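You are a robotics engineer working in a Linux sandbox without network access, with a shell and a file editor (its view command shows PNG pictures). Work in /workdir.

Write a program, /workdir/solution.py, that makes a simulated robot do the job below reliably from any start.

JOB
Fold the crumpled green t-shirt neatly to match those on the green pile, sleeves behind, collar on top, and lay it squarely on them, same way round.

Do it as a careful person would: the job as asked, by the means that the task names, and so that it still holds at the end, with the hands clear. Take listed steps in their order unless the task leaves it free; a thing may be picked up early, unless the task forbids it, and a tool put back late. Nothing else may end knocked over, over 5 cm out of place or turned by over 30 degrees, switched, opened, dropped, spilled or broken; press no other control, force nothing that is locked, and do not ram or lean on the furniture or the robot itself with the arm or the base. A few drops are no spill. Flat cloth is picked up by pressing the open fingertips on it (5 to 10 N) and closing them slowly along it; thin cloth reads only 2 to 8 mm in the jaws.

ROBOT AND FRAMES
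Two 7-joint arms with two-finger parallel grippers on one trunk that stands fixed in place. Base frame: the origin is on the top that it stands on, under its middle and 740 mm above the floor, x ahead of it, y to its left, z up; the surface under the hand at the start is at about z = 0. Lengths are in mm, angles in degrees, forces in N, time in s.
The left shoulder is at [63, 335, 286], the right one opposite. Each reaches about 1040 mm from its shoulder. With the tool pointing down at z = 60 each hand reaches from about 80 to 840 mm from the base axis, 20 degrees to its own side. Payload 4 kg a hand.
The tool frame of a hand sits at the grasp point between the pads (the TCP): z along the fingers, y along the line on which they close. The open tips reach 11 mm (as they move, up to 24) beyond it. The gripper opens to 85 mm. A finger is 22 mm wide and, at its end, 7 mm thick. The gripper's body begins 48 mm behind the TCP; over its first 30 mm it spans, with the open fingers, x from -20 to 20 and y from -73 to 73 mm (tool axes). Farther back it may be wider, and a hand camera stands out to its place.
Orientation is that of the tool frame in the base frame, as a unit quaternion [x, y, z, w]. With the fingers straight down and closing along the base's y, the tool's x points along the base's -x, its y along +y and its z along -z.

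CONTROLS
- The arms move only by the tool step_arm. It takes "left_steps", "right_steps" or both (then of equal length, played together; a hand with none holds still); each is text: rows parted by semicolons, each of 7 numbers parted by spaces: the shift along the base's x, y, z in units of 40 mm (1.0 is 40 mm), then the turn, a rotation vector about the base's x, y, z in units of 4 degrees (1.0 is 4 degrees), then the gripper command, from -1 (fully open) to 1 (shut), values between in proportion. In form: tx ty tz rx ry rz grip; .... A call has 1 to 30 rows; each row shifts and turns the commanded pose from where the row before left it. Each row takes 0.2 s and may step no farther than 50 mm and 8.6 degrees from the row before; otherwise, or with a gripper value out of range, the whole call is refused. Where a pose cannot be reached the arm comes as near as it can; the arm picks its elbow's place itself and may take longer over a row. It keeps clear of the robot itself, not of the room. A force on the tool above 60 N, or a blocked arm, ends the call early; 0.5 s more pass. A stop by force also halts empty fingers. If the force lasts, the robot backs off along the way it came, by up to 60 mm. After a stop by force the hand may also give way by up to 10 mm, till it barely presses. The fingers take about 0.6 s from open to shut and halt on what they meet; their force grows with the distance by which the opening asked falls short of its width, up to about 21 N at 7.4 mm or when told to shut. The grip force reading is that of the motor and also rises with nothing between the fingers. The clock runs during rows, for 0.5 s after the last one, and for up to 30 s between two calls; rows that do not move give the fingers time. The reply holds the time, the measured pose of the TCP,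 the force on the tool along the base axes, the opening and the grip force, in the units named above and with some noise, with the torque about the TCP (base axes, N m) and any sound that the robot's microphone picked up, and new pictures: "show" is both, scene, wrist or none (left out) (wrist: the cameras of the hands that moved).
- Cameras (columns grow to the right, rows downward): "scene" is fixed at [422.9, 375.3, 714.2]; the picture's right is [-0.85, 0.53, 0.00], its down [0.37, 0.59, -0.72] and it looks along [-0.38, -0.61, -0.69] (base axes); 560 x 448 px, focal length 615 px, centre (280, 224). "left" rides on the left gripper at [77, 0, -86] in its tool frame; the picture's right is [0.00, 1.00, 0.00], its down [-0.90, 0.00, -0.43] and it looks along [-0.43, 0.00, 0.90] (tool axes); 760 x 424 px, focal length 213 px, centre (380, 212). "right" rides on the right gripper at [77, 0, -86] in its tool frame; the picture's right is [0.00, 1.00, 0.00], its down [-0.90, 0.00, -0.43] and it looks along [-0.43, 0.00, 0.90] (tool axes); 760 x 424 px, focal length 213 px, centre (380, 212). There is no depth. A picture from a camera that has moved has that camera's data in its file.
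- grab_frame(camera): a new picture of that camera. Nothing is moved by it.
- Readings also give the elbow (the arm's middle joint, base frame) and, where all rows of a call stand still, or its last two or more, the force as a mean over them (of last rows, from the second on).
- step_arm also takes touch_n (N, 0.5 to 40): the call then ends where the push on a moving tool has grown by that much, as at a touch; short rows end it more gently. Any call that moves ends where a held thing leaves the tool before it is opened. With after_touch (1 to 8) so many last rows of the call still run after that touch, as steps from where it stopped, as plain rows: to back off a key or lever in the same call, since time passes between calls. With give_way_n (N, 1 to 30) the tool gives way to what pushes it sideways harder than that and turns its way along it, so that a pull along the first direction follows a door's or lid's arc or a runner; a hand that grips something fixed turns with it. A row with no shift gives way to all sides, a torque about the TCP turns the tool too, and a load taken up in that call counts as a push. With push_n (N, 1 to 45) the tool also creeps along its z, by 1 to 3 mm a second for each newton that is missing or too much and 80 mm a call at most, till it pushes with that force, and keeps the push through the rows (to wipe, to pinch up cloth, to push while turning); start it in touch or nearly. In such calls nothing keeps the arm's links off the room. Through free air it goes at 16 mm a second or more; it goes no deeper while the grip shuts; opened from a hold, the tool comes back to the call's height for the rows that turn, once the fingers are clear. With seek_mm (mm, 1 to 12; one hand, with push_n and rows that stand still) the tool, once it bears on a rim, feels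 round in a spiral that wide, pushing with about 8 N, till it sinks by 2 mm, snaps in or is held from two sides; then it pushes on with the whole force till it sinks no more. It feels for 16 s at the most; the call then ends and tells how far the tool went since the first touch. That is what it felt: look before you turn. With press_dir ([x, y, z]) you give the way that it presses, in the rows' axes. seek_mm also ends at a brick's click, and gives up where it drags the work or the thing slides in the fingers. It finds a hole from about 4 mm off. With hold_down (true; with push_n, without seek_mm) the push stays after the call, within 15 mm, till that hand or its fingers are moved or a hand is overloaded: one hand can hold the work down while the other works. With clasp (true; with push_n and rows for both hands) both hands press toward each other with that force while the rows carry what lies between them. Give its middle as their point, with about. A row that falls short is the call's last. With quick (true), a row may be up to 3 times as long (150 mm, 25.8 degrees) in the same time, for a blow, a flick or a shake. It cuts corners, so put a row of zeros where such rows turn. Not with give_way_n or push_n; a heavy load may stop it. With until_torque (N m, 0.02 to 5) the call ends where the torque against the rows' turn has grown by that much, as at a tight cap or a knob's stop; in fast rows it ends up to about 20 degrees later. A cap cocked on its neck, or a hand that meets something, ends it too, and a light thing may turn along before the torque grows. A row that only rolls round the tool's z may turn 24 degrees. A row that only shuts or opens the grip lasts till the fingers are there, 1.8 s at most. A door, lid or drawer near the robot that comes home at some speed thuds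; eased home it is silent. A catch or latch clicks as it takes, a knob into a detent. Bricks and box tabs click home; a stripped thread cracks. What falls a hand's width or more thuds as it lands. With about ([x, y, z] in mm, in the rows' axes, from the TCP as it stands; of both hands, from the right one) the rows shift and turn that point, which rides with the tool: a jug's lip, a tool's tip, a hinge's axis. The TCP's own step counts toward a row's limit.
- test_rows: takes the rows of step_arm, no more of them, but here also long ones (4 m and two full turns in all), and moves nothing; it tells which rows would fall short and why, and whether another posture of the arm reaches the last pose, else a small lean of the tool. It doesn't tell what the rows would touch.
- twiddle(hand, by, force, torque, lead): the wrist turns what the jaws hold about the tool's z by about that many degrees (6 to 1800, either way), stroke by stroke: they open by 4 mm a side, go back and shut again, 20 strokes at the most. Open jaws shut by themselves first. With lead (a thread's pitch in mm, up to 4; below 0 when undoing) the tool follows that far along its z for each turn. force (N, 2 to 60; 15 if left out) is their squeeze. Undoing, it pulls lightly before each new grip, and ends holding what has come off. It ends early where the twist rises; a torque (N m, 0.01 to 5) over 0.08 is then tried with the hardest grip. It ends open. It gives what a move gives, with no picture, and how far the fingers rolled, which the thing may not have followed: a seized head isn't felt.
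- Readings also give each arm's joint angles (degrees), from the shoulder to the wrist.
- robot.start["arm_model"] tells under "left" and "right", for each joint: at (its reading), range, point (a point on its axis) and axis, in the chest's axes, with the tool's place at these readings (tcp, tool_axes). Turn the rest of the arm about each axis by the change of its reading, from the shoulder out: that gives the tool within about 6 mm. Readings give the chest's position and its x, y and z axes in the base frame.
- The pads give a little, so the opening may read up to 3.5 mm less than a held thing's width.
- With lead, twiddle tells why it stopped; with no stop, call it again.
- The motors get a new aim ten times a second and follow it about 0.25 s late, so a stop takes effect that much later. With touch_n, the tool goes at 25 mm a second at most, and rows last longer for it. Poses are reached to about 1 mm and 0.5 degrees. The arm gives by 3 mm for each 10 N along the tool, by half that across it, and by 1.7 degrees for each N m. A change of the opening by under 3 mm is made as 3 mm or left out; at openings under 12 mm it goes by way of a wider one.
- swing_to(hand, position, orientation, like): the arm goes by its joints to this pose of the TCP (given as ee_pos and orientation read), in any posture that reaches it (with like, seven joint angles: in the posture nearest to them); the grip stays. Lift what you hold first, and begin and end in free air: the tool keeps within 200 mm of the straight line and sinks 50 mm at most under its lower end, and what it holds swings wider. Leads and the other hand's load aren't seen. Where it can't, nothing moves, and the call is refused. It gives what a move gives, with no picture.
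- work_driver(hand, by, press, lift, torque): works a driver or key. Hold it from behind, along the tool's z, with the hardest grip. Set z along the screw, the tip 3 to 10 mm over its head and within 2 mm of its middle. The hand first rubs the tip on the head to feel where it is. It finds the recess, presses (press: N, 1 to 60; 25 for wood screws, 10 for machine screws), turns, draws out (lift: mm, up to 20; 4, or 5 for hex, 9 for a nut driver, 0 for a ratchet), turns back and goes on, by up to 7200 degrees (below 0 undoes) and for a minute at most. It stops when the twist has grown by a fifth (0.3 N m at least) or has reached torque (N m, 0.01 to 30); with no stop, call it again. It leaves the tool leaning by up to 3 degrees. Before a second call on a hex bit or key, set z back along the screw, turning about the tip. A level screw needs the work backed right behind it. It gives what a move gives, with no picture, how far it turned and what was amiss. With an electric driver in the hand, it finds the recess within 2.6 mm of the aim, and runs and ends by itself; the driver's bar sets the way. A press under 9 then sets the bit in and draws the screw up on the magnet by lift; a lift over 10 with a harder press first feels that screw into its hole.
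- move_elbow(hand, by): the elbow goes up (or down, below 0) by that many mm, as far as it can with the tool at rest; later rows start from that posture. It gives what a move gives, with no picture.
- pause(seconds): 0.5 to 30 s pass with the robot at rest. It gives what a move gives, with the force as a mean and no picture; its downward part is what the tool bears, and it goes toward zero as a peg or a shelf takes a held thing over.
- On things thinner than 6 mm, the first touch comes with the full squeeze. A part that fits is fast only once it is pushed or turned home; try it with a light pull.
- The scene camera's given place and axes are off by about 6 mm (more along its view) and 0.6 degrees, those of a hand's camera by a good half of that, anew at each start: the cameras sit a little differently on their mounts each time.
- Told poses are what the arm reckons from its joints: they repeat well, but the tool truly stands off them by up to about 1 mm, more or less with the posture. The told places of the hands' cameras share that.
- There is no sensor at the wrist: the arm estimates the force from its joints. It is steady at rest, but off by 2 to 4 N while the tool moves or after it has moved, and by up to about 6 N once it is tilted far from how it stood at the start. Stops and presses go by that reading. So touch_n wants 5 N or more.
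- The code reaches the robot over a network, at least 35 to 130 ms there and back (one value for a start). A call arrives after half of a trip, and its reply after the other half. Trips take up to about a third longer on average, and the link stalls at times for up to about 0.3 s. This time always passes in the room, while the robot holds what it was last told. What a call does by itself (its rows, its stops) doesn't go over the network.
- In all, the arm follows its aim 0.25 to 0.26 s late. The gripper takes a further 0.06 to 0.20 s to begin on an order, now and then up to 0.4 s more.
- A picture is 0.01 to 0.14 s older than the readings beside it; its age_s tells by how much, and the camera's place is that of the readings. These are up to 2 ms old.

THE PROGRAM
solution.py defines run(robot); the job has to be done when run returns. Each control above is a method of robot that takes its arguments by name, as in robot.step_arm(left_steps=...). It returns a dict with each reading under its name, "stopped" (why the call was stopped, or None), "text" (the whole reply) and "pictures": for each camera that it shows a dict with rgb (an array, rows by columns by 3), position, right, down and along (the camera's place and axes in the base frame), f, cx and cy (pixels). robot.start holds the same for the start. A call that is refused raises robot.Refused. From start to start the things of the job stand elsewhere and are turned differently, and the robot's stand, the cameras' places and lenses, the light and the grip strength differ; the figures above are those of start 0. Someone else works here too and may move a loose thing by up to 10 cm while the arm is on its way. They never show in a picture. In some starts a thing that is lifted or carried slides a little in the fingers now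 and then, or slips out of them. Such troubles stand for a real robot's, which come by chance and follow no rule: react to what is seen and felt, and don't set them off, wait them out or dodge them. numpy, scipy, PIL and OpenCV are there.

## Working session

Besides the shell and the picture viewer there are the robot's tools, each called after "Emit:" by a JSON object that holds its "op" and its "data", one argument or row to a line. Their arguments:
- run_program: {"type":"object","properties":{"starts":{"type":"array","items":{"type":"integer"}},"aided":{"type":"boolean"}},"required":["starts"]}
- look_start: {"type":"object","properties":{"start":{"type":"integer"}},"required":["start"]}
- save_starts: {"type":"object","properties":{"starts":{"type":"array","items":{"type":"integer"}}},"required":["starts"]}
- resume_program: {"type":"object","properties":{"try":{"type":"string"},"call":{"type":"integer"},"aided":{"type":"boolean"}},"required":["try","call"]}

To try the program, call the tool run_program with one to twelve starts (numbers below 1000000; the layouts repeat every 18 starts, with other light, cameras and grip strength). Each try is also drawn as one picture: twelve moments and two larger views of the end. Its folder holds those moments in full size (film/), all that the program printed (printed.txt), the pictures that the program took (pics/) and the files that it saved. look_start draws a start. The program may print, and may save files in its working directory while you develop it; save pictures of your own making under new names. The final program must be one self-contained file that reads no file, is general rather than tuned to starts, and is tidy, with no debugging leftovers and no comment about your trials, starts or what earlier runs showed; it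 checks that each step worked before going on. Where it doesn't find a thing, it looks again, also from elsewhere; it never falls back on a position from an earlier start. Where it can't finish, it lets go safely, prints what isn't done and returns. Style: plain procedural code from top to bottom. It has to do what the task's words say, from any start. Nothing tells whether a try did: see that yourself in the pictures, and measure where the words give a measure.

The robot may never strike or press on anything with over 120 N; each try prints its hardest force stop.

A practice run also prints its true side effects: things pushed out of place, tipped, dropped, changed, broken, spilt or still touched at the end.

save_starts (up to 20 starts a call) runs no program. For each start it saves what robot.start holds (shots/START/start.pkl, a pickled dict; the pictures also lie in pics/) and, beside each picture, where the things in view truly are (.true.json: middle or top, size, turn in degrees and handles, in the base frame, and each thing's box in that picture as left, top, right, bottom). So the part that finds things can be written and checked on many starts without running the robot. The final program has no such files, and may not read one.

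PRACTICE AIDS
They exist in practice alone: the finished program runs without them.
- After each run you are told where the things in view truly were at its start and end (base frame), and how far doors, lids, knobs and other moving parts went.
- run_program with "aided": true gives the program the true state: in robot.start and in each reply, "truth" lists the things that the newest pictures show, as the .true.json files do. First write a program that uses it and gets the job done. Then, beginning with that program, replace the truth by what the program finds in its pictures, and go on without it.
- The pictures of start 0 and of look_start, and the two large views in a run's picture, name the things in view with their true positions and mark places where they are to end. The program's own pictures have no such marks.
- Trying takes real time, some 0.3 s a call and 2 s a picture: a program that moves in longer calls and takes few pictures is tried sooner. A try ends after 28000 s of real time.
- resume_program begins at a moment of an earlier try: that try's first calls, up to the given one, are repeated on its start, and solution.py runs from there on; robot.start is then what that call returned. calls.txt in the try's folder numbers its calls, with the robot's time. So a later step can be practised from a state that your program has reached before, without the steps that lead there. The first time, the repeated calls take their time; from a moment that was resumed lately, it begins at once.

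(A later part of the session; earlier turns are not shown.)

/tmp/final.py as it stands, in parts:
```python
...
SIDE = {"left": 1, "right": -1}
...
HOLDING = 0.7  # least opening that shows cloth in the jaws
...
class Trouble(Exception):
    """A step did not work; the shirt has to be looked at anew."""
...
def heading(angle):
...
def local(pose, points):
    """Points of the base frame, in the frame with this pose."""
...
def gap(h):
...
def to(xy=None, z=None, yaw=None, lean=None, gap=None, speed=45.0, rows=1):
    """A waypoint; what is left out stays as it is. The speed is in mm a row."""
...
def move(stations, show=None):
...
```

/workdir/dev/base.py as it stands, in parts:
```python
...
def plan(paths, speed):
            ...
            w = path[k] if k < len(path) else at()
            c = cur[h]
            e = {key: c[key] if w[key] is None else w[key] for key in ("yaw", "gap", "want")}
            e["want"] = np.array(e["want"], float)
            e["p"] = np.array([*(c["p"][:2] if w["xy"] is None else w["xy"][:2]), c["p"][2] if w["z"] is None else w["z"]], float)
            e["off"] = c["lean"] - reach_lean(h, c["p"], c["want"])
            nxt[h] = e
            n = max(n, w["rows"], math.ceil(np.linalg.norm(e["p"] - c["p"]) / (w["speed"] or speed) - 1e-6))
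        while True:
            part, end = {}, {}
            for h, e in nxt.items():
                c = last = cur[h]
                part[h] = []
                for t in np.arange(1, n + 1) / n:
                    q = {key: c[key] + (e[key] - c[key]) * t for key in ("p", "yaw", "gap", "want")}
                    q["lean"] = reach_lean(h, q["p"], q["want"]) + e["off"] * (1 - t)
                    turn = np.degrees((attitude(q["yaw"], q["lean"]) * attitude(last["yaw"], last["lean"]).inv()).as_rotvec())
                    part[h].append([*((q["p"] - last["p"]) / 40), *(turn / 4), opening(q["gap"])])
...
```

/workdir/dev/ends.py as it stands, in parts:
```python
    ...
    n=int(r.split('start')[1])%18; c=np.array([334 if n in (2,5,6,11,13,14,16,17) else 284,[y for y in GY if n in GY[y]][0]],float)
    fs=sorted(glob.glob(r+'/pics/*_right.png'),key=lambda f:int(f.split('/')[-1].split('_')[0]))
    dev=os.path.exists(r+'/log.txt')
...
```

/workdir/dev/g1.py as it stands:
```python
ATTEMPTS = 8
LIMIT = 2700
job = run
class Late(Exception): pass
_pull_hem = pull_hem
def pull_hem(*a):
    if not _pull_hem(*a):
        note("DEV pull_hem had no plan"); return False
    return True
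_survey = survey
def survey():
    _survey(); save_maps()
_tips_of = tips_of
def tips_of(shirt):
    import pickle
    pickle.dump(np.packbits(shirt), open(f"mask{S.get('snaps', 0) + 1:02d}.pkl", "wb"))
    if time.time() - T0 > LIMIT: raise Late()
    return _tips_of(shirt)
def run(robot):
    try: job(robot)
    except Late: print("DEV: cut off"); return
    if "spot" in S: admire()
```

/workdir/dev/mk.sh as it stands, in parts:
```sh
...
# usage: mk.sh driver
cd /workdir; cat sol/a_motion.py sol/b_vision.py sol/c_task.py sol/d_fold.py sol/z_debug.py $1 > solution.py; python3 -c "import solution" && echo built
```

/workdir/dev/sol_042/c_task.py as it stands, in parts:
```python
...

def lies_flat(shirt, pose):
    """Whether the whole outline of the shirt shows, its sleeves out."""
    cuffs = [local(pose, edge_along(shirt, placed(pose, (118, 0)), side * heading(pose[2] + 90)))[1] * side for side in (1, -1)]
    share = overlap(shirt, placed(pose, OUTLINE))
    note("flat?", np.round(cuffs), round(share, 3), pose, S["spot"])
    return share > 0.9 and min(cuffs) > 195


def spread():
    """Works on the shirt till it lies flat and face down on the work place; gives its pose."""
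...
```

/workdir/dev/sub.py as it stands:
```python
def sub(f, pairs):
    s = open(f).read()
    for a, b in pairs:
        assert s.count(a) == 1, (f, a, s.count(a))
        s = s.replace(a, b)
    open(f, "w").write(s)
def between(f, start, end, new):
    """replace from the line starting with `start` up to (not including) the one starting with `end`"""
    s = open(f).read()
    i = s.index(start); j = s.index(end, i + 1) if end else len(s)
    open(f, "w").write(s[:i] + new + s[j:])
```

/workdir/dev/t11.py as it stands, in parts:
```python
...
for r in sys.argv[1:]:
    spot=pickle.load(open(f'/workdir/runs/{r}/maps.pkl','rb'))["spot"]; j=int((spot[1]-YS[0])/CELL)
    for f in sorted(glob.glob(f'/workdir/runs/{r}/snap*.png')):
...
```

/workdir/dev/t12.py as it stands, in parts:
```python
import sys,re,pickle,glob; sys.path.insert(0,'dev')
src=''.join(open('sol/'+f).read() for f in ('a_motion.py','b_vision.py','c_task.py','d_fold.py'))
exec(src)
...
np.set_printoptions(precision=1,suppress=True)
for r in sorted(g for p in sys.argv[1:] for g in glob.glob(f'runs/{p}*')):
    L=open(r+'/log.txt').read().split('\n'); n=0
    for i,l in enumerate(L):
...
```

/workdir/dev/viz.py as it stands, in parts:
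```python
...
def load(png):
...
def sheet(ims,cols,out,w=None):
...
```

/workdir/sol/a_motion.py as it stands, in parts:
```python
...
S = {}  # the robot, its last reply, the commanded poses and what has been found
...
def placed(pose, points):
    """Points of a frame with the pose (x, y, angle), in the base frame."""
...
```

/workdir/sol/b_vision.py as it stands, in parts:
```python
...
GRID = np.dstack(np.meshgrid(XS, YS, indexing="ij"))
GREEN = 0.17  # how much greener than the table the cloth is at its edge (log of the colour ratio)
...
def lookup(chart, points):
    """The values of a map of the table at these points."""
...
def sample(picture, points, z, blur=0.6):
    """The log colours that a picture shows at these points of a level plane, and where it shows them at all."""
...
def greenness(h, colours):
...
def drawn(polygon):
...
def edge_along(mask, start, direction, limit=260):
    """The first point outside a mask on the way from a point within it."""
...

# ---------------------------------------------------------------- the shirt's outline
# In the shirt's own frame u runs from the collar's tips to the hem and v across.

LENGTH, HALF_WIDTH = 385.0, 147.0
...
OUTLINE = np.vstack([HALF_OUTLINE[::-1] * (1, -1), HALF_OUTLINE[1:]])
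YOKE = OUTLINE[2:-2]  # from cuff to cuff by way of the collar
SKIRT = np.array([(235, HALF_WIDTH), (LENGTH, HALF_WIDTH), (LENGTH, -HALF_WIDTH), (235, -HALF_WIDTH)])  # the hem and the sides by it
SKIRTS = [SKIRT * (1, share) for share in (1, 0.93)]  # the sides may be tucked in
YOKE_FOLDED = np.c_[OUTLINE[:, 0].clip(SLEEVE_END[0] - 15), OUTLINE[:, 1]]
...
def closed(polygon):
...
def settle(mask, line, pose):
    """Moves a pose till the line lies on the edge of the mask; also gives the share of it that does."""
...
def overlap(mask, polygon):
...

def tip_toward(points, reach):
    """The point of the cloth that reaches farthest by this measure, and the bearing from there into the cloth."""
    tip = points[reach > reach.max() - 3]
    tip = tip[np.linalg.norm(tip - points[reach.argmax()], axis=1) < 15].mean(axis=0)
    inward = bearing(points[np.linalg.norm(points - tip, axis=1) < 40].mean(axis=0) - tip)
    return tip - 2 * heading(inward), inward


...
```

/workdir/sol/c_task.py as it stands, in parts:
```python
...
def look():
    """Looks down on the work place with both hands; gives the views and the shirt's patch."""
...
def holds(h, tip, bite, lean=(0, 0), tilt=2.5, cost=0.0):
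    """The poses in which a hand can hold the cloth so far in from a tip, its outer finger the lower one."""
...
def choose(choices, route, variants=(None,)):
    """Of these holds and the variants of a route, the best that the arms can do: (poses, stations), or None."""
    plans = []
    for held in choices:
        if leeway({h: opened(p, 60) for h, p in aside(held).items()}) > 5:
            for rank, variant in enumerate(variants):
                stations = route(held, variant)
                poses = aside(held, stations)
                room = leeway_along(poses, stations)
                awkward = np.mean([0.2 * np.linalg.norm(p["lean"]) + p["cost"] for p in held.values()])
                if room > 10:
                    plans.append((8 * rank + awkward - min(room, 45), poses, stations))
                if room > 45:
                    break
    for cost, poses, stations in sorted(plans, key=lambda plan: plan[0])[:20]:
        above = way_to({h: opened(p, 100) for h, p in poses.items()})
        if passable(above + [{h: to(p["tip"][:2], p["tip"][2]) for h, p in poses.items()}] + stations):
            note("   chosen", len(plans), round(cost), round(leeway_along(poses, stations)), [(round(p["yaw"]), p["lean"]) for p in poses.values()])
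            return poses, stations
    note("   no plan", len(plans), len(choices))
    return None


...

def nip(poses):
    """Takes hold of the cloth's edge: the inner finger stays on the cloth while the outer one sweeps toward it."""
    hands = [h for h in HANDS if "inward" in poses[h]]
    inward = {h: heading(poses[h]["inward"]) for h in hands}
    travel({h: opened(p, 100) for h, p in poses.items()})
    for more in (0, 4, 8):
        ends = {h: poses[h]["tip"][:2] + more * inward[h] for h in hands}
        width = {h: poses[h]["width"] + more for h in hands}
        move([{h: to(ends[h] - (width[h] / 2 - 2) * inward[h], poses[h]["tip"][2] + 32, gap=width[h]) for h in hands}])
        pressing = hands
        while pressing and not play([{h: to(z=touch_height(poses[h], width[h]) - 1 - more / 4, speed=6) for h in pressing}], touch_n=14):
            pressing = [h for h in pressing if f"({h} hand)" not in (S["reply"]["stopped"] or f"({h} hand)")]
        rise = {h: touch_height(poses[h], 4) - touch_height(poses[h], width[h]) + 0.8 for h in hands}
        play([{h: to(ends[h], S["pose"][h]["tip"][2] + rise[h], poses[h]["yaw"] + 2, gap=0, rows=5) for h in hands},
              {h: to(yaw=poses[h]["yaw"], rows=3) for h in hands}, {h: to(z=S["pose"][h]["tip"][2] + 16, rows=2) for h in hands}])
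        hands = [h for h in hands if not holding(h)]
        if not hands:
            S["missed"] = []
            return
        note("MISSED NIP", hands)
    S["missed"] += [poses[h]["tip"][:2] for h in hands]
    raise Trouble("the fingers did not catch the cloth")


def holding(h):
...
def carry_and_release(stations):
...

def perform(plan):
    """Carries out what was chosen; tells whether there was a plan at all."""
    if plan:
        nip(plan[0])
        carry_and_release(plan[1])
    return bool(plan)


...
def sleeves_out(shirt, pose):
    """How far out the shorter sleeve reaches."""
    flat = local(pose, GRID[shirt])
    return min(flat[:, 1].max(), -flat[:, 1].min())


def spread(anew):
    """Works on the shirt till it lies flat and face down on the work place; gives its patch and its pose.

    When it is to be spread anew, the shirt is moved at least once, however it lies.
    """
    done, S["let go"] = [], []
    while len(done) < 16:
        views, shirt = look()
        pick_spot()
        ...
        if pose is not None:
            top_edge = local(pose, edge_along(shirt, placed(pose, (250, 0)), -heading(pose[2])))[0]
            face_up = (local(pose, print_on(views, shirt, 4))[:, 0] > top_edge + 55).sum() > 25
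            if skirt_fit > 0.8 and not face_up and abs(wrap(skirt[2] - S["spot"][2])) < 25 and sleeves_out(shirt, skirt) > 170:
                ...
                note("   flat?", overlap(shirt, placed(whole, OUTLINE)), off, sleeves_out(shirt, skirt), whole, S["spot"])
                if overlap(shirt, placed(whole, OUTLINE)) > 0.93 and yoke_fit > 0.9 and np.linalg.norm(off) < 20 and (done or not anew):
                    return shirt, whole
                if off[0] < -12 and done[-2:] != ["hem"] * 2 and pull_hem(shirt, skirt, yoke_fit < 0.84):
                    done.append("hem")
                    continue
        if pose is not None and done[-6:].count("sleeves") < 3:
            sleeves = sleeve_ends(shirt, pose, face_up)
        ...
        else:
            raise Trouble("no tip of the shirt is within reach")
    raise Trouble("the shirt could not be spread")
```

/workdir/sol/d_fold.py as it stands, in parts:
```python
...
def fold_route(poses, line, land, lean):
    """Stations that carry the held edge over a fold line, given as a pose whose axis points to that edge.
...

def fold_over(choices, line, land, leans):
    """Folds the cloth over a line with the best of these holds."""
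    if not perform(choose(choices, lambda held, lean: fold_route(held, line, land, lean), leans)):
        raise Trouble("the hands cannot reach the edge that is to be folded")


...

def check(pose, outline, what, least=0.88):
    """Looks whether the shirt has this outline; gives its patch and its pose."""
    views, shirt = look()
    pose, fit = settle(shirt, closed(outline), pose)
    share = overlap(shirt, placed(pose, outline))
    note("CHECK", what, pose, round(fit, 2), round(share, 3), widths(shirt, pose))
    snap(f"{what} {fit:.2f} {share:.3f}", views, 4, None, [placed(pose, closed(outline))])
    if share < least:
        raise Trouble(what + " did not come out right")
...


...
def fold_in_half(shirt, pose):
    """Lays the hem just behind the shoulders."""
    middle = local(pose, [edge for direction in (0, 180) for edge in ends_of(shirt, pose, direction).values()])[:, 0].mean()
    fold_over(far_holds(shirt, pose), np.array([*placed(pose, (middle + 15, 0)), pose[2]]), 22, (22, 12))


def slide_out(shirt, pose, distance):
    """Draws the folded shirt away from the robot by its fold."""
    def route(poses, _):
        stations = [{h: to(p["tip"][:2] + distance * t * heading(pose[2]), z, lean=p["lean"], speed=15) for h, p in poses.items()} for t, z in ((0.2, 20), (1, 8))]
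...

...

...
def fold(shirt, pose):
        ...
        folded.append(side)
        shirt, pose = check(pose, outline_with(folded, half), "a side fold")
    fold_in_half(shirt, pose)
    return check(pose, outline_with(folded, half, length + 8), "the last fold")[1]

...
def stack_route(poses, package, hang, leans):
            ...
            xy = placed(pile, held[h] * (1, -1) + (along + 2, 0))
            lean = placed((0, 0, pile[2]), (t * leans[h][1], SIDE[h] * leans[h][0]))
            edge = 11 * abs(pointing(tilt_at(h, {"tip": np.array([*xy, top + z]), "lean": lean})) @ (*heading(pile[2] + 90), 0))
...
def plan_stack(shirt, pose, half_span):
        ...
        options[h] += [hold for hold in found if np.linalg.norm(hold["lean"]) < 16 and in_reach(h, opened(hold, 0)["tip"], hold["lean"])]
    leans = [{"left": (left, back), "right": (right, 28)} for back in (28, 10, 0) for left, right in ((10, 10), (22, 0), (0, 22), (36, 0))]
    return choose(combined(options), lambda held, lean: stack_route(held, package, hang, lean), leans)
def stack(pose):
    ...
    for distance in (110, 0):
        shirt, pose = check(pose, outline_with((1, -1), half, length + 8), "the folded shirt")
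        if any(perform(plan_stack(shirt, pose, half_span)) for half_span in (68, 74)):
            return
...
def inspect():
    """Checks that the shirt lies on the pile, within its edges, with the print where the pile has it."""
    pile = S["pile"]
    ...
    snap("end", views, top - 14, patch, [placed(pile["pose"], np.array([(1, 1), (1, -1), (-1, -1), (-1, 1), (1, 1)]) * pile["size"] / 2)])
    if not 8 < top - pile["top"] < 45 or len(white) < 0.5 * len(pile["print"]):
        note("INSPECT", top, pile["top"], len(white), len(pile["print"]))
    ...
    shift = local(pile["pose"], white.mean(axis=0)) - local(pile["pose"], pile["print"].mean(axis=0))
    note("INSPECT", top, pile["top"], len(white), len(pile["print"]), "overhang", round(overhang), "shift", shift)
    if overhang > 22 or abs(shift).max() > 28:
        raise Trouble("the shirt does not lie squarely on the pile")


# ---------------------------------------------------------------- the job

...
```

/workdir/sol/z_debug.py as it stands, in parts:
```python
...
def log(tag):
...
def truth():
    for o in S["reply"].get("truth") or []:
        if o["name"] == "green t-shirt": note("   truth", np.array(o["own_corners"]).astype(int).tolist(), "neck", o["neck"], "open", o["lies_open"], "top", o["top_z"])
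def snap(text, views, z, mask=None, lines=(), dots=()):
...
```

View /workdir/v/a.png

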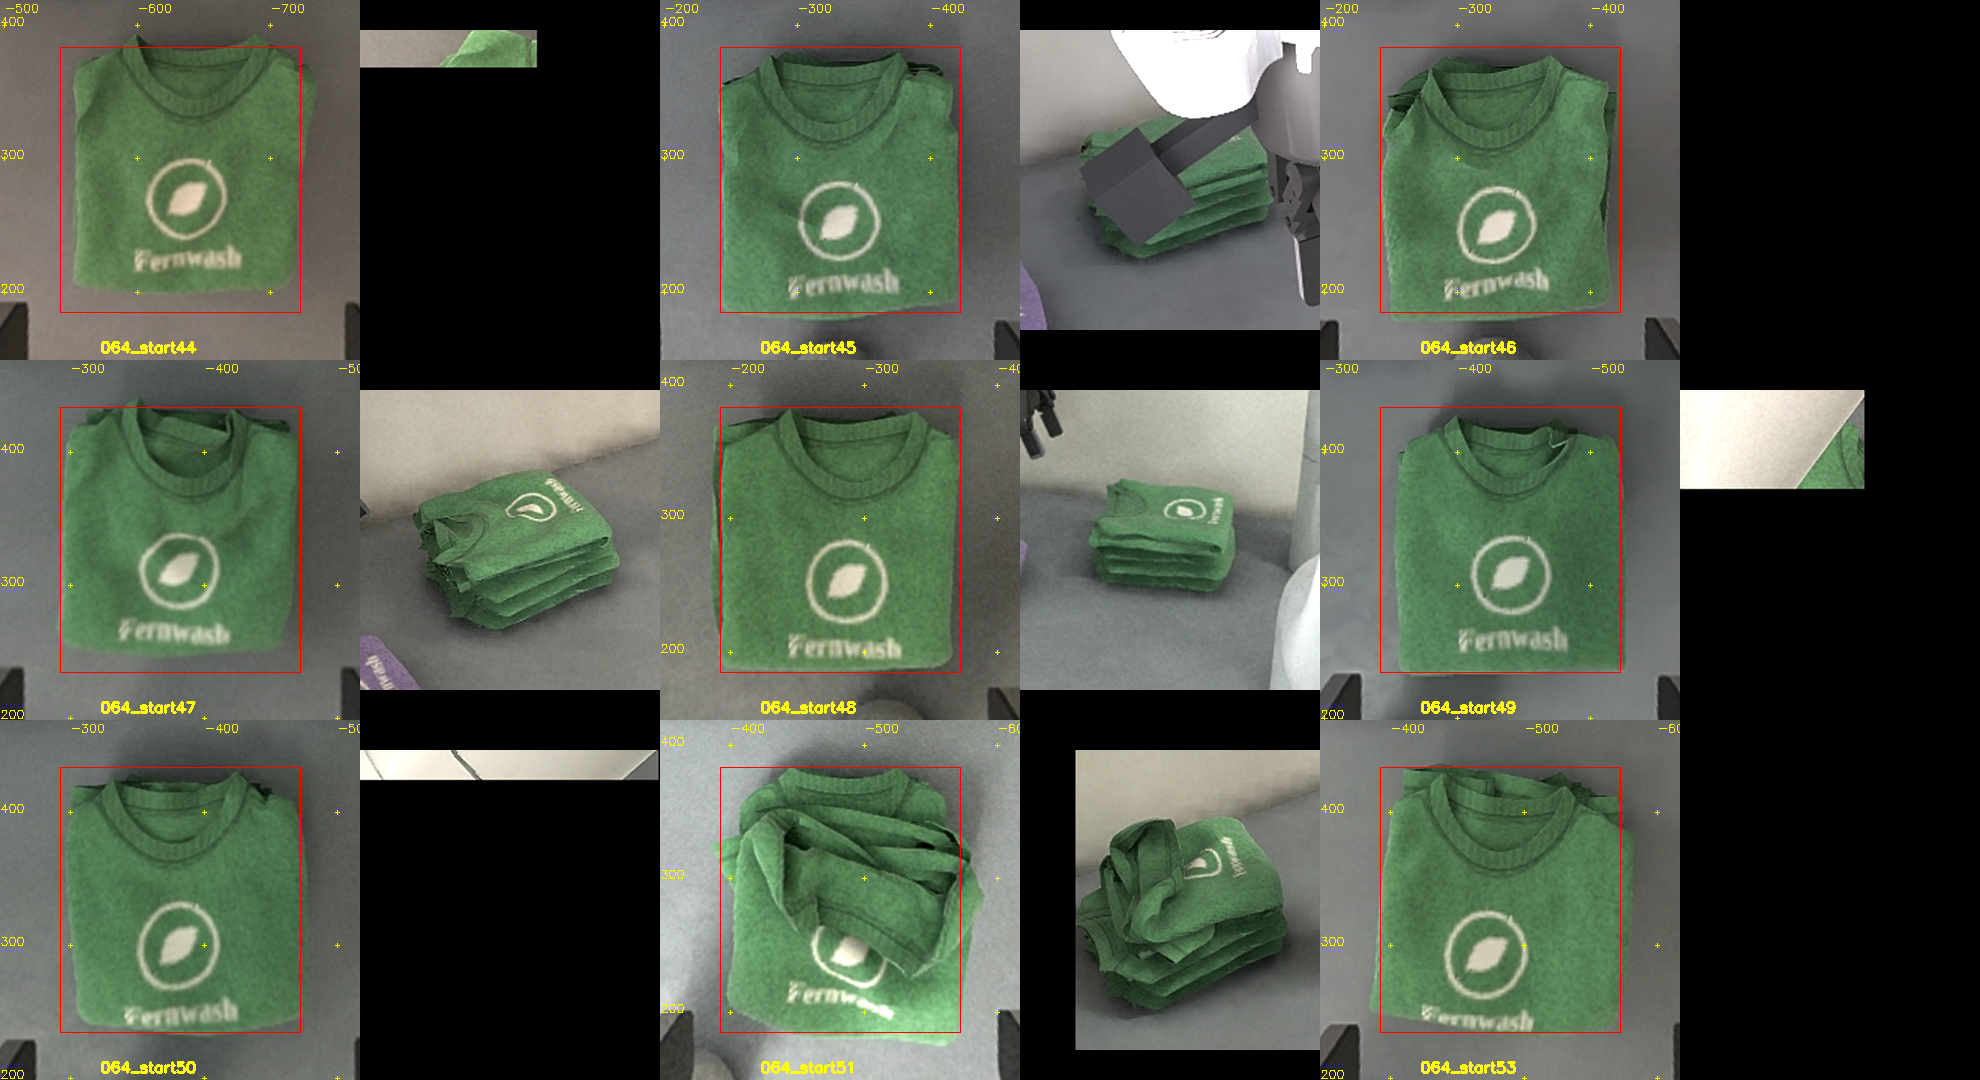

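```bash
cd /workdir; cat dev/viz.py | head -40; ls runs/064_start51/pics | tail -20; cat > dev/t14.py <<'E'
import sys,re,pickle,glob; sys.path.insert(0,'dev')
from viz import load, sheet
src=''.join(open('sol/'+f).read() for f in ('a_motion.py','b_vision.py','c_task.py','d_fold.py'))
exec(src)
def note(*a): pass
np.set_printoptions(precision=3,suppress=True)
ims=[]
for r in sorted(g for p in sys.argv[1:] for g in glob.glob(f'runs/{p}*')):
    T=open(r+'/log.txt').read()
    if 'INSPECT' not in T: continue
    try: S.update(pickle.load(open(r+'/maps.pkl','rb')))
    except: continue
    top=int(re.findall(r'INSPECT (\d+)',T)[-1])
    pose=np.array(re.findall(r'\npile \d+ \(array\(\[([^\]]*)\]',T)[-1].split(','),float) if '\npile' in T else S['pile']['pose']
    fs=sorted(glob.glob(r+'/pics/*_right.png'),key=lambda f:int(f.split('/')[-1].split('_')[0]))
    views=[('right',load(f)) for f in fs[-4:-2]]
    pts=placed(pose,np.dstack(np.meshgrid(np.arange(-100,101,1.5),np.arange(-90,91,1.5),indexing='ij')))
    loc=np.dstack(np.meshgrid(np.arange(-100,101,1.5),np.arange(-90,91,1.5),indexing='ij'))
    out=[]
    for h,p in views:
        c,ok=sample(p,pts,top,0.8); g=c[...,1]
        d=ndi.grey_closing(g,9)-g
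        white=ndi.binary_dilation(greenness(h,c)<GREEN,iterations=7)
        zone=ok&~white&(abs(loc[...,1])<68)&(abs(loc[...,0])<78)&(np.hypot(loc[...,0]+85,loc[...,1])>80)
        out+=[(d[zone]>0.2).mean(),(d[zone]>0.3).mean()]
    im=cv2.cvtColor((np.clip(d*400,0,255)).astype(np.uint8),cv2.COLOR_GRAY2BGR); im[~zone,0]=90
    im=cv2.resize(im,None,fx=2,fy=2); cv2.putText(im,r[5:],(2,260),0,.5,(0,255,255),1); ims.append(im)
    print(r,top,np.array(out))
sheet(ims,7,'v/a.png',1700)
E
python3 dev/t14.py 060 063 064
```

```text
import sys, json, glob, os, pickle, numpy as np, cv2
def load(png):
    p=json.load(open(png[:-4]+'.json')) if os.path.exists(png[:-4]+'.json') else json.load(open(os.path.dirname(png)+'/000_scene.json'))
    p={k:(np.array(v) if isinstance(v,list) else v) for k,v in p.items()}
    p['rgb']=cv2.imread(png)[:,:,::-1].copy(); return p
def ortho(p,z=0,x0=-20,x1=760,y0=-750,y1=650,res=1.0):
    X,Y=np.meshgrid(np.arange(x1,x0,-res),np.arange(y1,y0,-res),indexing='ij')
    d=np.dstack([X,Y,np.full_like(X,z)])-p['position']
    w=d@p['along']; w=np.where(w>1,w,1e-3)
    u=p['cx']+p['f']*(d@p['right'])/w; v=p['cy']+p['f']*(d@p['down'])/w
    im=cv2.remap(p['rgb'],u.astype(np.float32)-.5,v.astype(np.float32)-.5,cv2.INTER_CUBIC)
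    im=im[:,:,::-1].copy()
    for x in range(int(np.ceil(x0/100))*100,int(x1),100):
        r=int((x1-x)/res); cv2.putText(im,str(x),(0,r),0,.4,(0,255,255))
        for y in range(int(np.ceil(y0/100))*100,int(y1),100):
            c=int((y1-y)/res); cv2.drawMarker(im,(c,r),(0,255,255),cv2.MARKER_CROSS,5)
    for y in range(int(np.ceil(y0/100))*100,int(y1),100):
        cv2.putText(im,str(y),(int((y1-y)/res),12),0,.4,(0,255,255))
    return im
def sheet(ims,cols,out,w=None):
    H=max(i.shape[0] for i in ims);W=max(i.shape[1] for i in ims)
    ims=[cv2.copyMakeBorder(i,0,H-i.shape[0],0,W-i.shape[1],0) for i in ims]
    while len(ims)%cols: ims.append(np.zeros_like(ims[0]))
    M=np.vstack([np.hstack(ims[i:i+cols]) for i in range(0,len(ims),cols)])
    if w and M.shape[1]>w: M=cv2.resize(M,None,fx=w/M.shape[1],fy=w/M.shape[1],interpolation=cv2.INTER_AREA)
    cv2.imwrite(out,M)
if __name__=='__main__':
    run=sys.argv[1]; cols=int(sys.argv[2]); ims=[]
    for a in sys.argv[3:]:
        o=a.startswith('o')
        for f in sorted(glob.glob(f'{run}/pics/{a[1:] if o else a}.png')):
            im=ortho(load(f),x0=40,x1=720,y0=-520,y1=380,res=1.25) if o else cv2.imread(f)
            cv2.putText(im,os.path.basename(f),(40,30),0,.6,(0,0,255),2); ims.append(im)
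    sheet(ims,cols,'v/a.png',1600)
178_right.json
178_right.png
184_left.json
184_left.png
184_right.json
184_right.png
199_left.json
199_left.png
199_right.json
199_right.png
200_right.json
200_right.png
202_left.json
202_left.png
202_right.json
202_right.png
203_right.json
203_right.png
203_scene.json
203_scene.png
runs/060_start21 83 [0.049 0.025 0.052 0.021]
runs/060_start25 97 [0. 0. 0. 0.]
runs/063_start23 85 [0. 0. 0. 0.]
runs/063_start36 82 [0. 0. 0. 0.]
runs/064_start44 90 [0. 0. 0. 0.]
runs/064_start45 92 [0. 0. 0. 0.]
runs/064_start46 83 [0. 0. 0. 0.]
runs/064_start47 92 [0. 0. 0. 0.]
runs/064_start48 89 [0. 0. 0. 0.]
runs/064_start49 79 [0. 0. 0. 0.]
runs/064_start50 89 [0. 0. 0. 0.]
runs/064_start51 94 [0.061 0.023 0.074 0.032]
runs/064_start53 87 [0. 0. 0. 0.]
```

View /workdir/v/a.png

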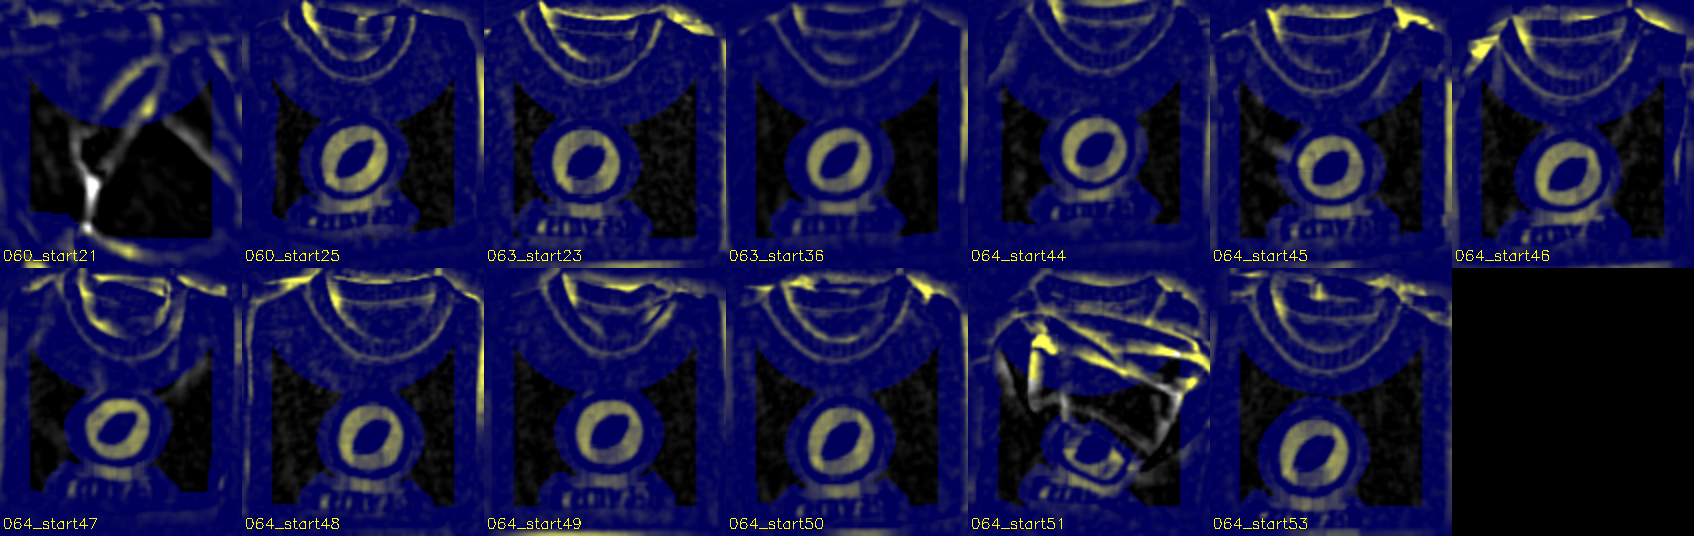

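```bash
cd /workdir; cat > dev/t15.py <<'E'
import sys,re,pickle,glob; sys.path.insert(0,'dev')
from viz import load, sheet
src=''.join(open('sol/'+f).read() for f in ('a_motion.py','b_vision.py','c_task.py','d_fold.py'))
exec(src)
def note(*a): pass
np.set_printoptions(precision=3,suppress=True)
TOP = np.dstack(np.meshgrid(np.arange(-110, 111, 1.5), np.arange(-90, 91, 1.5), indexing="ij"))
def seams(view, pose, z):
    h, picture = view
    colours, shown = sample(picture, placed(pose, TOP), z, 0.8)
    plain = shown & ~ndi.binary_dilation(greenness(h, colours) < GREEN, iterations=7)
    return plain * (ndi.grey_closing(colours[..., 1], 9) - colours[..., 1])
ims=[]
for r in sorted(g for p in sys.argv[1:] for g in glob.glob(f'runs/{p}*')):
    T=open(r+'/log.txt').read()
    if 'INSPECT' not in T: continue
    try: S.update(pickle.load(open(r+'/maps.pkl','rb')))
    except: continue
    top=int(re.findall(r'INSPECT (\d+)',T)[-1])
    pose=np.array(re.findall(r'\npile \d+ \(array\(\[([^\]]*)\]',T)[-1].split(','),float) if '\npile' in T else S['pile']['pose']
    fs=sorted(glob.glob(r+'/pics/*_right.png'),key=lambda f:int(f.split('/')[-1].split('_')[0]))
    views=[('right',load(f)) for f in fs[-4:-2]]
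    pv=[('right',p) for p in map(load,fs[:6]) if abs(p['position'][2]-400)<15 and np.linalg.norm(p['position'][:2]-pose[:2])<130][:2]
    out=[]
    for a,b in zip(pv,views):
        A=seams(a,pose,S['pile']['top']-4); B=seams(b,pose,top-6)
        f=lambda X: ndi.gaussian_filter(X.clip(0,0.15),1.5).astype(np.float32)
        t=f(A)[28:58,25:96]
        m=cv2.matchTemplate(f(B)[10:76,8:113],t,cv2.TM_CCOEFF_NORMED); i,j=np.unravel_index(m.argmax(),m.shape)
        zone=(abs(TOP[...,1])<68)&(abs(TOP[...,0])<78)&(np.hypot(TOP[...,0]+85,TOP[...,1])>80)
        out+=[m.max(),(i-18)*1.5,(j-17)*1.5,(B[zone]>0.2).mean()]
    im=cv2.cvtColor((np.clip(np.hstack([f(A),f(B)])*1600,0,255)).astype(np.uint8),cv2.COLOR_GRAY2BGR); cv2.rectangle(im,(25,28),(96,58),(0,0,255))
    im=cv2.resize(im,None,fx=1.6,fy=1.6); cv2.putText(im,r[5:],(2,220),0,.5,(0,255,255),1); ims.append(im)
    print(r,top,np.array(out))
sheet(ims,5,'v/a.png',1900)
E
python3 dev/t15.py 060 063 064
```

```text
runs/060_start21 83 [  0.461   1.5   -18.      0.04    0.399   1.5   -18.      0.047]
runs/060_start25 97 [  0.341 -10.5   -12.      0.      0.37   -9.     -9.      0.   ]
runs/063_start23 85 [ 0.669 -4.5   -9.     0.     0.661 -6.    -9.     0.   ]
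runs/063_start36 82 [ 0.69   1.5   -7.5    0.     0.649 -6.    -6.     0.   ]
runs/064_start44 90 [  0.688 -13.5     6.      0.      0.678 -13.5     7.5     0.   ]
runs/064_start45 92 [ 0.642  4.5   -7.5    0.     0.655  4.5   -9.     0.   ]
runs/064_start46 83 [ 0.562  6.    -7.5    0.     0.535  6.    -7.5    0.   ]
runs/064_start47 92 [  0.404 -21.     -1.5     0.      0.458 -19.5     1.5     0.   ]
runs/064_start48 89 [ 0.749  4.5   12.     0.     0.768  3.    10.5    0.   ]
runs/064_start49 79 [ 0.579 -3.     3.     0.     0.578 -4.5    3.     0.   ]
runs/064_start50 89 [  0.588   1.5   -12.      0.      0.548   3.    -10.5     0.   ]
runs/064_start51 94 [ 0.289 -6.    -6.     0.037  0.33   1.5   -6.     0.045]
runs/064_start53 87 [ 0.543 10.5   -6.     0.     0.557 10.5   -4.5    0.   ]
```

View /workdir/v/a.png

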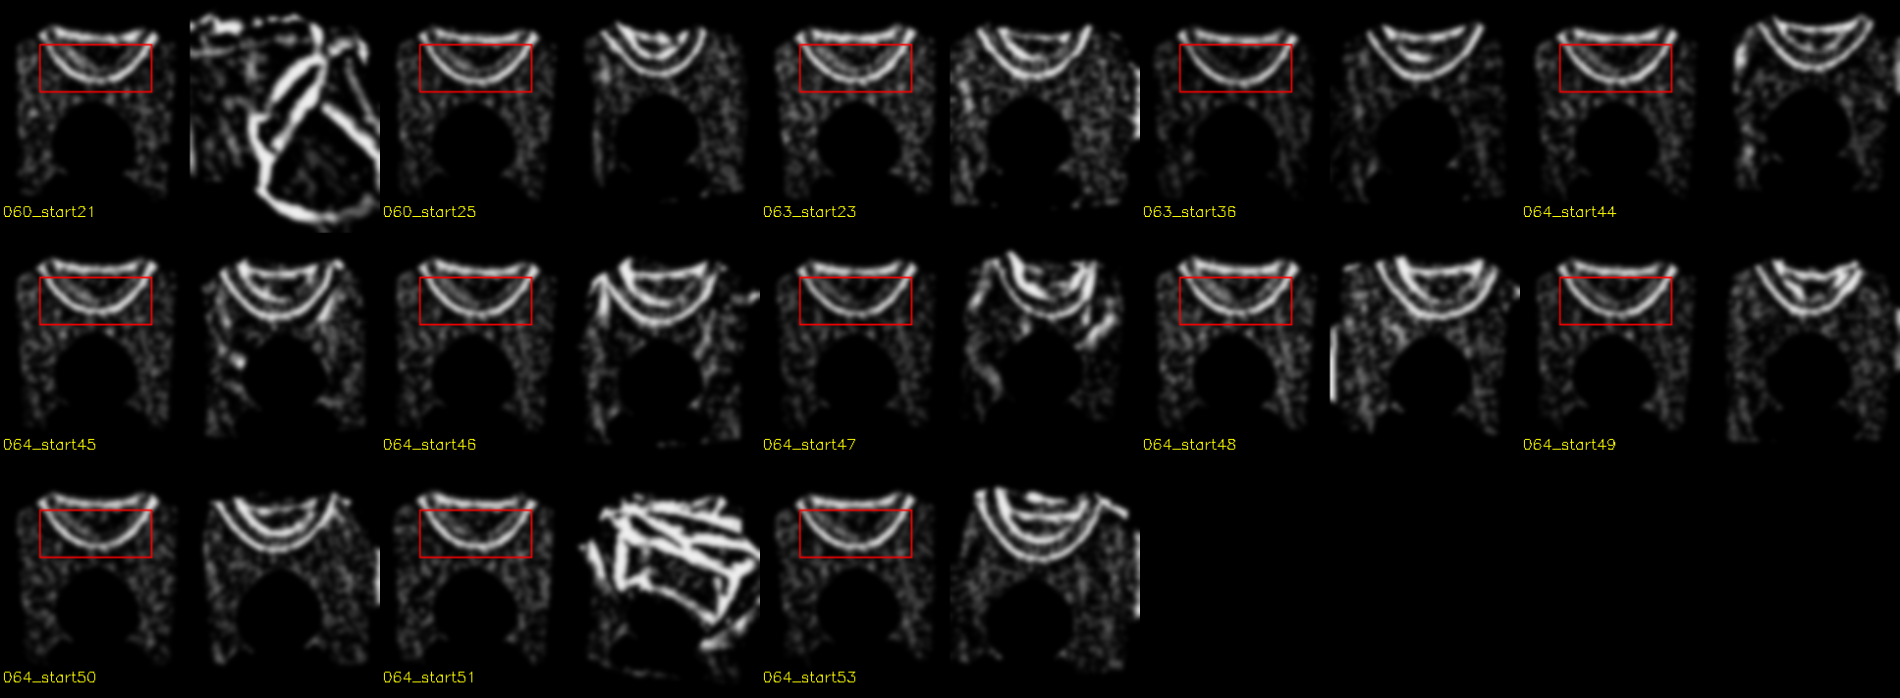

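```bash
cd /workdir; cp -r sol dev/sol_064; python3 - <<'E'
import sys; sys.path.insert(0,'dev')
from sub import *
sub('sol/b_vision.py',[
('''YOKE = OUTLINE[2:-2]  # from cuff to cuff by way of the collar
''','''YOKE = OUTLINE[2:-2]  # from cuff to cuff by way of the collar
SHOULDERS = OUTLINE[3:-3]  # the same without the cuffs
'''),
('''# ---------------------------------------------------------------- the shirt's outline
''','''def creased(views, pose, z):
    """The share of a folded shirt's chest, apart from its collar and print, that shows as dark creases."""
    u, v = np.meshgrid(np.arange(-100, 101, 1.5), np.arange(-90, 91, 1.5), indexing="ij")
    chest = (abs(u) < 78) & (abs(v) < 68) & (np.hypot(u + 85, v) > 80)
    shares = []
    for h, picture in views:
        colours, shown = sample(picture, placed(pose, np.dstack([u, v])), z, 0.8)
        plain = chest & shown & ~ndi.binary_dilation(greenness(h, colours) < GREEN, iterations=7)
        shares.append((plain & (ndi.grey_closing(colours[..., 1], 9) - colours[..., 1] > 0.2)).sum() / max(plain.sum(), 1))
    return min(shares)


# ---------------------------------------------------------------- the shirt's outline
'''),
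('''def tip_toward(''','''def lies_flat(shirt, pose):
    """Whether the shirt has its full outline and length, with its shoulders and collar turned out."""
    flat = local(pose, GRID[shirt])
    length = min(np.ptp(flat[abs(flat[:, 1] - v) < 20, 0]) for v in (-50, 50))
    note("   flat", round(overlap(shirt, placed(pose, OUTLINE)), 3), round(settle(shirt, SHOULDERS, pose)[1], 2), round(length))
    return overlap(shirt, placed(pose, OUTLINE)) > 0.915 and settle(shirt, SHOULDERS, pose)[1] > 0.86 and length > LENGTH - 13


def tip_toward('''),
])
sub('sol/c_task.py',[
('''def nip(poses):
    """Takes hold of the cloth's edge: the inner finger stays on the cloth while the outer one sweeps toward it."""''',
'''def nip(poses, thickness=HOLDING):
    """Takes hold of the cloth's edge: the inner finger stays on the cloth while the outer one sweeps toward it.

    A hand that has less than this thickness in its jaws tries again, wider and lower.
    """'''),
('''        hands = [h for h in hands if not holding(h)]
        if not hands:
            S["missed"] = []
            return
        note("MISSED NIP", hands)
''','''        hands = [h for h in hands if not holding(h) or (gap(h) < thickness and more < 8)]
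        if not hands:
            S["missed"] = []
            return
        note("MISSED NIP", hands, [gap(h) for h in hands])
        move([{h: to(z=S["pose"][h]["tip"][2] - 8, gap=width[h], rows=3) for h in hands}])
'''),
('''def perform(plan):''','''def perform(plan, thickness=HOLDING):'''),
('''        nip(plan[0])
        carry_and_release(plan[1])''','''        nip(plan[0], thickness)
        carry_and_release(plan[1])'''),
('sorted(plans, key=lambda plan: plan[0])[:20]','sorted(plans, key=lambda plan: plan[0])[:40]'),
('''    while len(done) < 16:
        views, shirt = look()''','''    while True:
        views, shirt = look()'''),
('''            top_edge = local(pose, edge_along(shirt, placed(pose, (250, 0)), -heading(pose[2])))[0]
''','''            flat = local(pose, GRID[shirt])
            top_edge = flat[abs(flat[:, 1]) < 20, 0].min(initial=LENGTH)
'''),
('''                if overlap(shirt, placed(whole, OUTLINE)) > 0.93 and yoke_fit > 0.9 and np.linalg.norm(off) < 20 and (done or not anew):
                    return shirt, whole
''','''                in_place = -20 < off[0] < 45 and abs(off[1]) < 30 and lookup(S["room"], placed(whole, OUTLINE)).min() > 25
                if in_place and lies_flat(shirt, whole) and (done or not anew):
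                    return shirt, whole
'''),
('''        if pose is not None and done[-6:].count("sleeves") < 3:''','''        if len(done) >= 16:
            raise Trouble("the shirt could not be spread")
        if pose is not None and done[-6:].count("sleeves") < 3:'''),
('''            raise Trouble("no tip of the shirt is within reach")
    raise Trouble("the shirt could not be spread")
''','''            raise Trouble("no tip of the shirt is within reach")
'''),
])
sub('sol/d_fold.py',[
('''def fold_over(choices, line, land, leans):
    """Folds the cloth over a line with the best of these holds."""
    if not perform(choose(choices, lambda held, lean: fold_route(held, line, land, lean), leans)):''',
'''def fold_over(choices, line, land, leans, thickness=HOLDING):
    """Folds the cloth over a line with the best of these holds."""
    if not perform(choose(choices, lambda held, lean: fold_route(held, line, land, lean), leans), thickness):'''),
('''def check(pose, outline, what, least=0.88):
    """Looks whether the shirt has this outline; gives its patch and its pose."""
    views, shirt = look()
    pose, fit = settle(shirt, closed(outline), pose)
''','''def check(pose, outline, what, least_fit):
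    """Looks whether the shirt has this outline, wherever it lies; gives its patch and its pose."""
    views, shirt = look()
    shift = GRID[shirt].mean(axis=0) - GRID[drawn(placed(pose, outline))].mean(axis=0)
    pose, fit = settle(shirt, closed(outline), pose + (*shift, 0))
'''),
('    if share < least:','    if share < 0.88 or fit < least_fit:'),
('''    """Lays the hem just behind the shoulders."""''','''    """Lays the hem, with the sides that lie on it, just behind the shoulders."""'''),
('pose[2]]), 22, (22, 12))','pose[2]]), 22, (22, 12), 2.1)'),
('"a side fold")','"a side fold", 0.7)'),
('"the last fold")','"the last fold", 0.85)'),
('"the folded shirt")\n        if any','"the folded shirt", 0.85)\n        if any'),
('''            slide_out(shirt, pose, distance)
            pose[:2] = placed(pose, (distance, 0))
''','''            slide_out(shirt, pose, distance)
'''),
('(t * leans[h][1], SIDE[h] * leans[h][0])','(min(t * leans[h][1], 32), SIDE[h] * leans[h][0])'),
('for back in (28, 10, 0) for','for back in (28, 48, 10, 0) for'),
('''    note("INSPECT", top, pile["top"], len(white), len(pile["print"]), "overhang", round(overhang), "shift", shift)
''','''    note("INSPECT", top, pile["top"], len(white), len(pile["print"]), "overhang", round(overhang), "shift", shift, "creased", round(creased(views, pile["pose"], top), 3))
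'''),
('''        raise Trouble("the shirt does not lie squarely on the pile")
''','''        raise Trouble("the shirt does not lie squarely on the pile")
    if creased(views, pile["pose"], top) > 0.015:
        raise Trouble("the shirt does not lie smoothly on the pile")
'''),
('"""Checks that the shirt lies on the pile, within its edges, with the print where the pile has it."""','"""Checks that the shirt lies smoothly on the pile, within its edges, with the print where the pile has it."""'),
('len(white) < 0.5 * len','len(white) < 0.6 * len'),
])
sub('sol/z_debug.py',[('''        if o["name"] == "green t-shirt": note(''','''        if o["name"] == "peg basket":
            at = np.array(o.get("middle", o.get("top")))
            if np.linalg.norm(at - S.setdefault("basket", at)) > 0.5: note("BASKET", at - S["basket"])
            S["basket"] = at
        if o["name"] == "green t-shirt": note(''')])
E
python3 -c "
import json;print([ (o['name'],list(o)) for o in json.load(open('/workdir/shots/0/pics/000_scene.true.json'))])" 2>&1 | cut -c1-1200; grep -h "CHECK a side" runs/06[034]*/log.txt | awk '{print}' | sed 's/\[[^]]*\]//' | cut -c1-32 | sort | head -8
```

```text
Traceback (most recent call last):
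  File "<string>", line 2, in <module>
    import json;print([ (o['name'],list(o)) for o in json.load(open('/workdir/shots/0/pics/000_scene.true.json'))])
                         ~^^^^^^^^
TypeError: string indices must be integers, not 'str'
CHECK a side fold  0.77 0.913 50
CHECK a side fold  0.8 0.918 50:
CHECK a side fold  0.8 0.92 50:-
CHECK a side fold  0.8 0.924 50:
CHECK a side fold  0.81 0.923 50
CHECK a side fold  0.87 0.929 50
CHECK a side fold  0.87 0.936 50
CHECK a side fold  0.89 0.933 50
```

```bash
cd /workdir; python3 -c "
import json;d=json.load(open('/workdir/shots/0/pics/000_scene.true.json'));print(list(d)); print([ (o['name'],list(o)) for o in d['things']][-2:])" 2>&1 | cut -c1-800; sed -i 's/"a side fold", 0.7)/"a side fold", 0.6)/' sol/d_fold.py; cat > dev/t16.py <<'E'
import sys,re,pickle,glob; sys.path.insert(0,'dev')
src=''.join(open('sol/'+f).read() for f in ('a_motion.py','b_vision.py','c_task.py','d_fold.py'))
exec(src)
np.set_printoptions(precision=0,suppress=True)
for r in sorted(g for p in sys.argv[1:] for g in glob.glob(f'runs/{p}*')):
    S.update(pickle.load(open(r+'/maps.pkl','rb')))
    T=open(r+'/log.txt').read()
    out=[]
    for l in T.split('\n'):
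        if l.startswith('   flat?') and float(l.split()[1])>0.915:
            b=re.findall(r'\[([^\]]*)\]',l); whole=np.array(b[1].split(),float); spot=np.array(b[2].split(),float)
            out.append(f"{np.array(b[0].split(),float)}:{lookup(S['room'],placed(whole,OUTLINE)).min():.0f}")
    print(r[5:],S['spot'],round(lookup(S['room'],placed(S['spot'],OUTLINE)).min()),*out)
E
python3 dev/t16.py 063 064
```

```text
['time_s', 'things']
[('folded purple t-shirt', ['name', 'centre', 'size', 'yaw', 'tilt', 'foot_top_z']), ('peg basket', ['name', 'centre', 'size', 'yaw', 'tilt', 'foot_top_z'])]
063_start23 [260.  36.   0.] 43 [ 8. -0.]:45
063_start34 [ 236. -156.    0.] 31
063_start36 [212. -60.   0.] 39 [ 4. -8.]:33
064_start37 [212. -12.   0.] 41 [7. 3.]:39 [ 2. -4.]:41 [4. 3.]:35 [-73.   1.]:43 [1. 4.]:35
064_start38 [252.  36.   0.] 35
064_start42 [252. -60.   0.] 40 [ 78. -39.]:9 [2. 2.]:41 [ 4. -3.]:45 [ 1. -3.]:44
064_start44 [ 204. -212.    0.] 31 [ 4. -8.]:27
064_start45 [220.  84.   0.] 43 [-2.  6.]:38
064_start46 [204.  84.   0.] 41 [ 42. -24.]:21 [  3. -13.]:34 [10.  0.]:40 [5. 1.]:41
064_start47 [244.  36.   0.] 34 [ 39. -27.]:3 [-1. -4.]:32
064_start48 [212. 124.   0.] 35 [-2. -4.]:29 [19. -6.]:29
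064_start49 [260. -20.   0.] 45 [25. -6.]:41 [2. 1.]:45
064_start50 [252.  44.   0.] 35 [-0.  6.]:29 [24.  0.]:33 [27.  3.]:31 [-69.   3.]:33 [3. 1.]:35
064_start51 [220. -60.   0.] 37 [0. 0.]:34 [-3.  5.]:33
064_start53 [260. -68.   0.] 43 [-0. -7.]:43
```

```bash
cd /workdir; sed -i 's/placed(whole, OUTLINE)).min() > 25/placed(whole, OUTLINE)).min() > 18/' sol/c_task.py; sed -i 's/at = np.array(o.get("middle", o.get("top")))/at = np.array(o["centre"])/' sol/z_debug.py; sed -i 's/LIMIT = 2700/LIMIT = 3600/' dev/g1.py; dev/mk.sh dev/g1.py; cd dev; time python3 t5.py BT 2>&1 | cut -c1-200 | tail -40
```

```text
built
== -632 284 spot [ 212. -212.    0.] 26
B   chosen 32 -19 21 [(270, array([ -3., -10.])), (90, array([-2., 10.]))]
T   no plan 0 0
== -582 334 spot [ 236. -164.    0.] 17
B   chosen 34 -28 30 [(270, array([ -3., -10.])), (90, array([-2., 10.]))]
T   no plan 0 0
== -482 284 spot [212. -60.   0.] 24
B   chosen 38 -30 32 [(270, array([ -3., -10.])), (90, array([-2., 10.]))]
T   chosen 33 -14 18 [(255, array([  2., -11.])), (270, array([5., 0.]))]
== -482 334 spot [260. -60.   0.] 16
B   test_rows 14 fall short
   test_rows 14 fall short
   test_rows 14 fall short
   test_rows 14 fall short
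   chosen 37 -24 34 [(270, array([ -3., -10.])), (90, array([-2., 10.]))]
T   chosen 232 -21 33 [(255, array([  2., -11.])), (270, array([ 5., 10.]))]
== -432 284 spot [212. -12.   0.] 24
B   chosen 37 -30 32 [(270, array([ -3., -10.])), (90, array([-2., 10.]))]
T   chosen 116 -14 18 [(255, array([  2., -11.])), (270, array([5., 0.]))]
== -432 334 spot [260. -12.   0.] 16
B   chosen 37 -32 34 [(270, array([ -3., -10.])), (90, array([-2., 10.]))]
T   chosen 232 -20 33 [(255, array([  2., -11.])), (270, array([ 5., 10.]))]
== -382 334 spot [260.  36.   0.] 16
B   test_rows 14 fall short
   test_rows 14 fall short
   test_rows 14 fall short
   test_rows 14 fall short
   chosen 37 -24 34 [(270, array([ -3., -10.])), (90, array([-2., 10.]))]
T   chosen 232 -15 20 [(255, array([  2., -11.])), (270, array([ 5., 10.]))]
== -332 284 spot [212.  84.   0.] 24
B   chosen 36 -30 32 [(270, array([ -3., -10.])), (90, array([-2., 10.]))]
T   no plan 0 0
== -282 284 spot [212. 140.   0.] 24
B   chosen 32 -25 27 [(270, array([ -3., -10.])), (90, array([-2., 10.]))]
T   no plan 0 0
real	0m29.817s
user	0m29.737s
sys	0m0.204s
```

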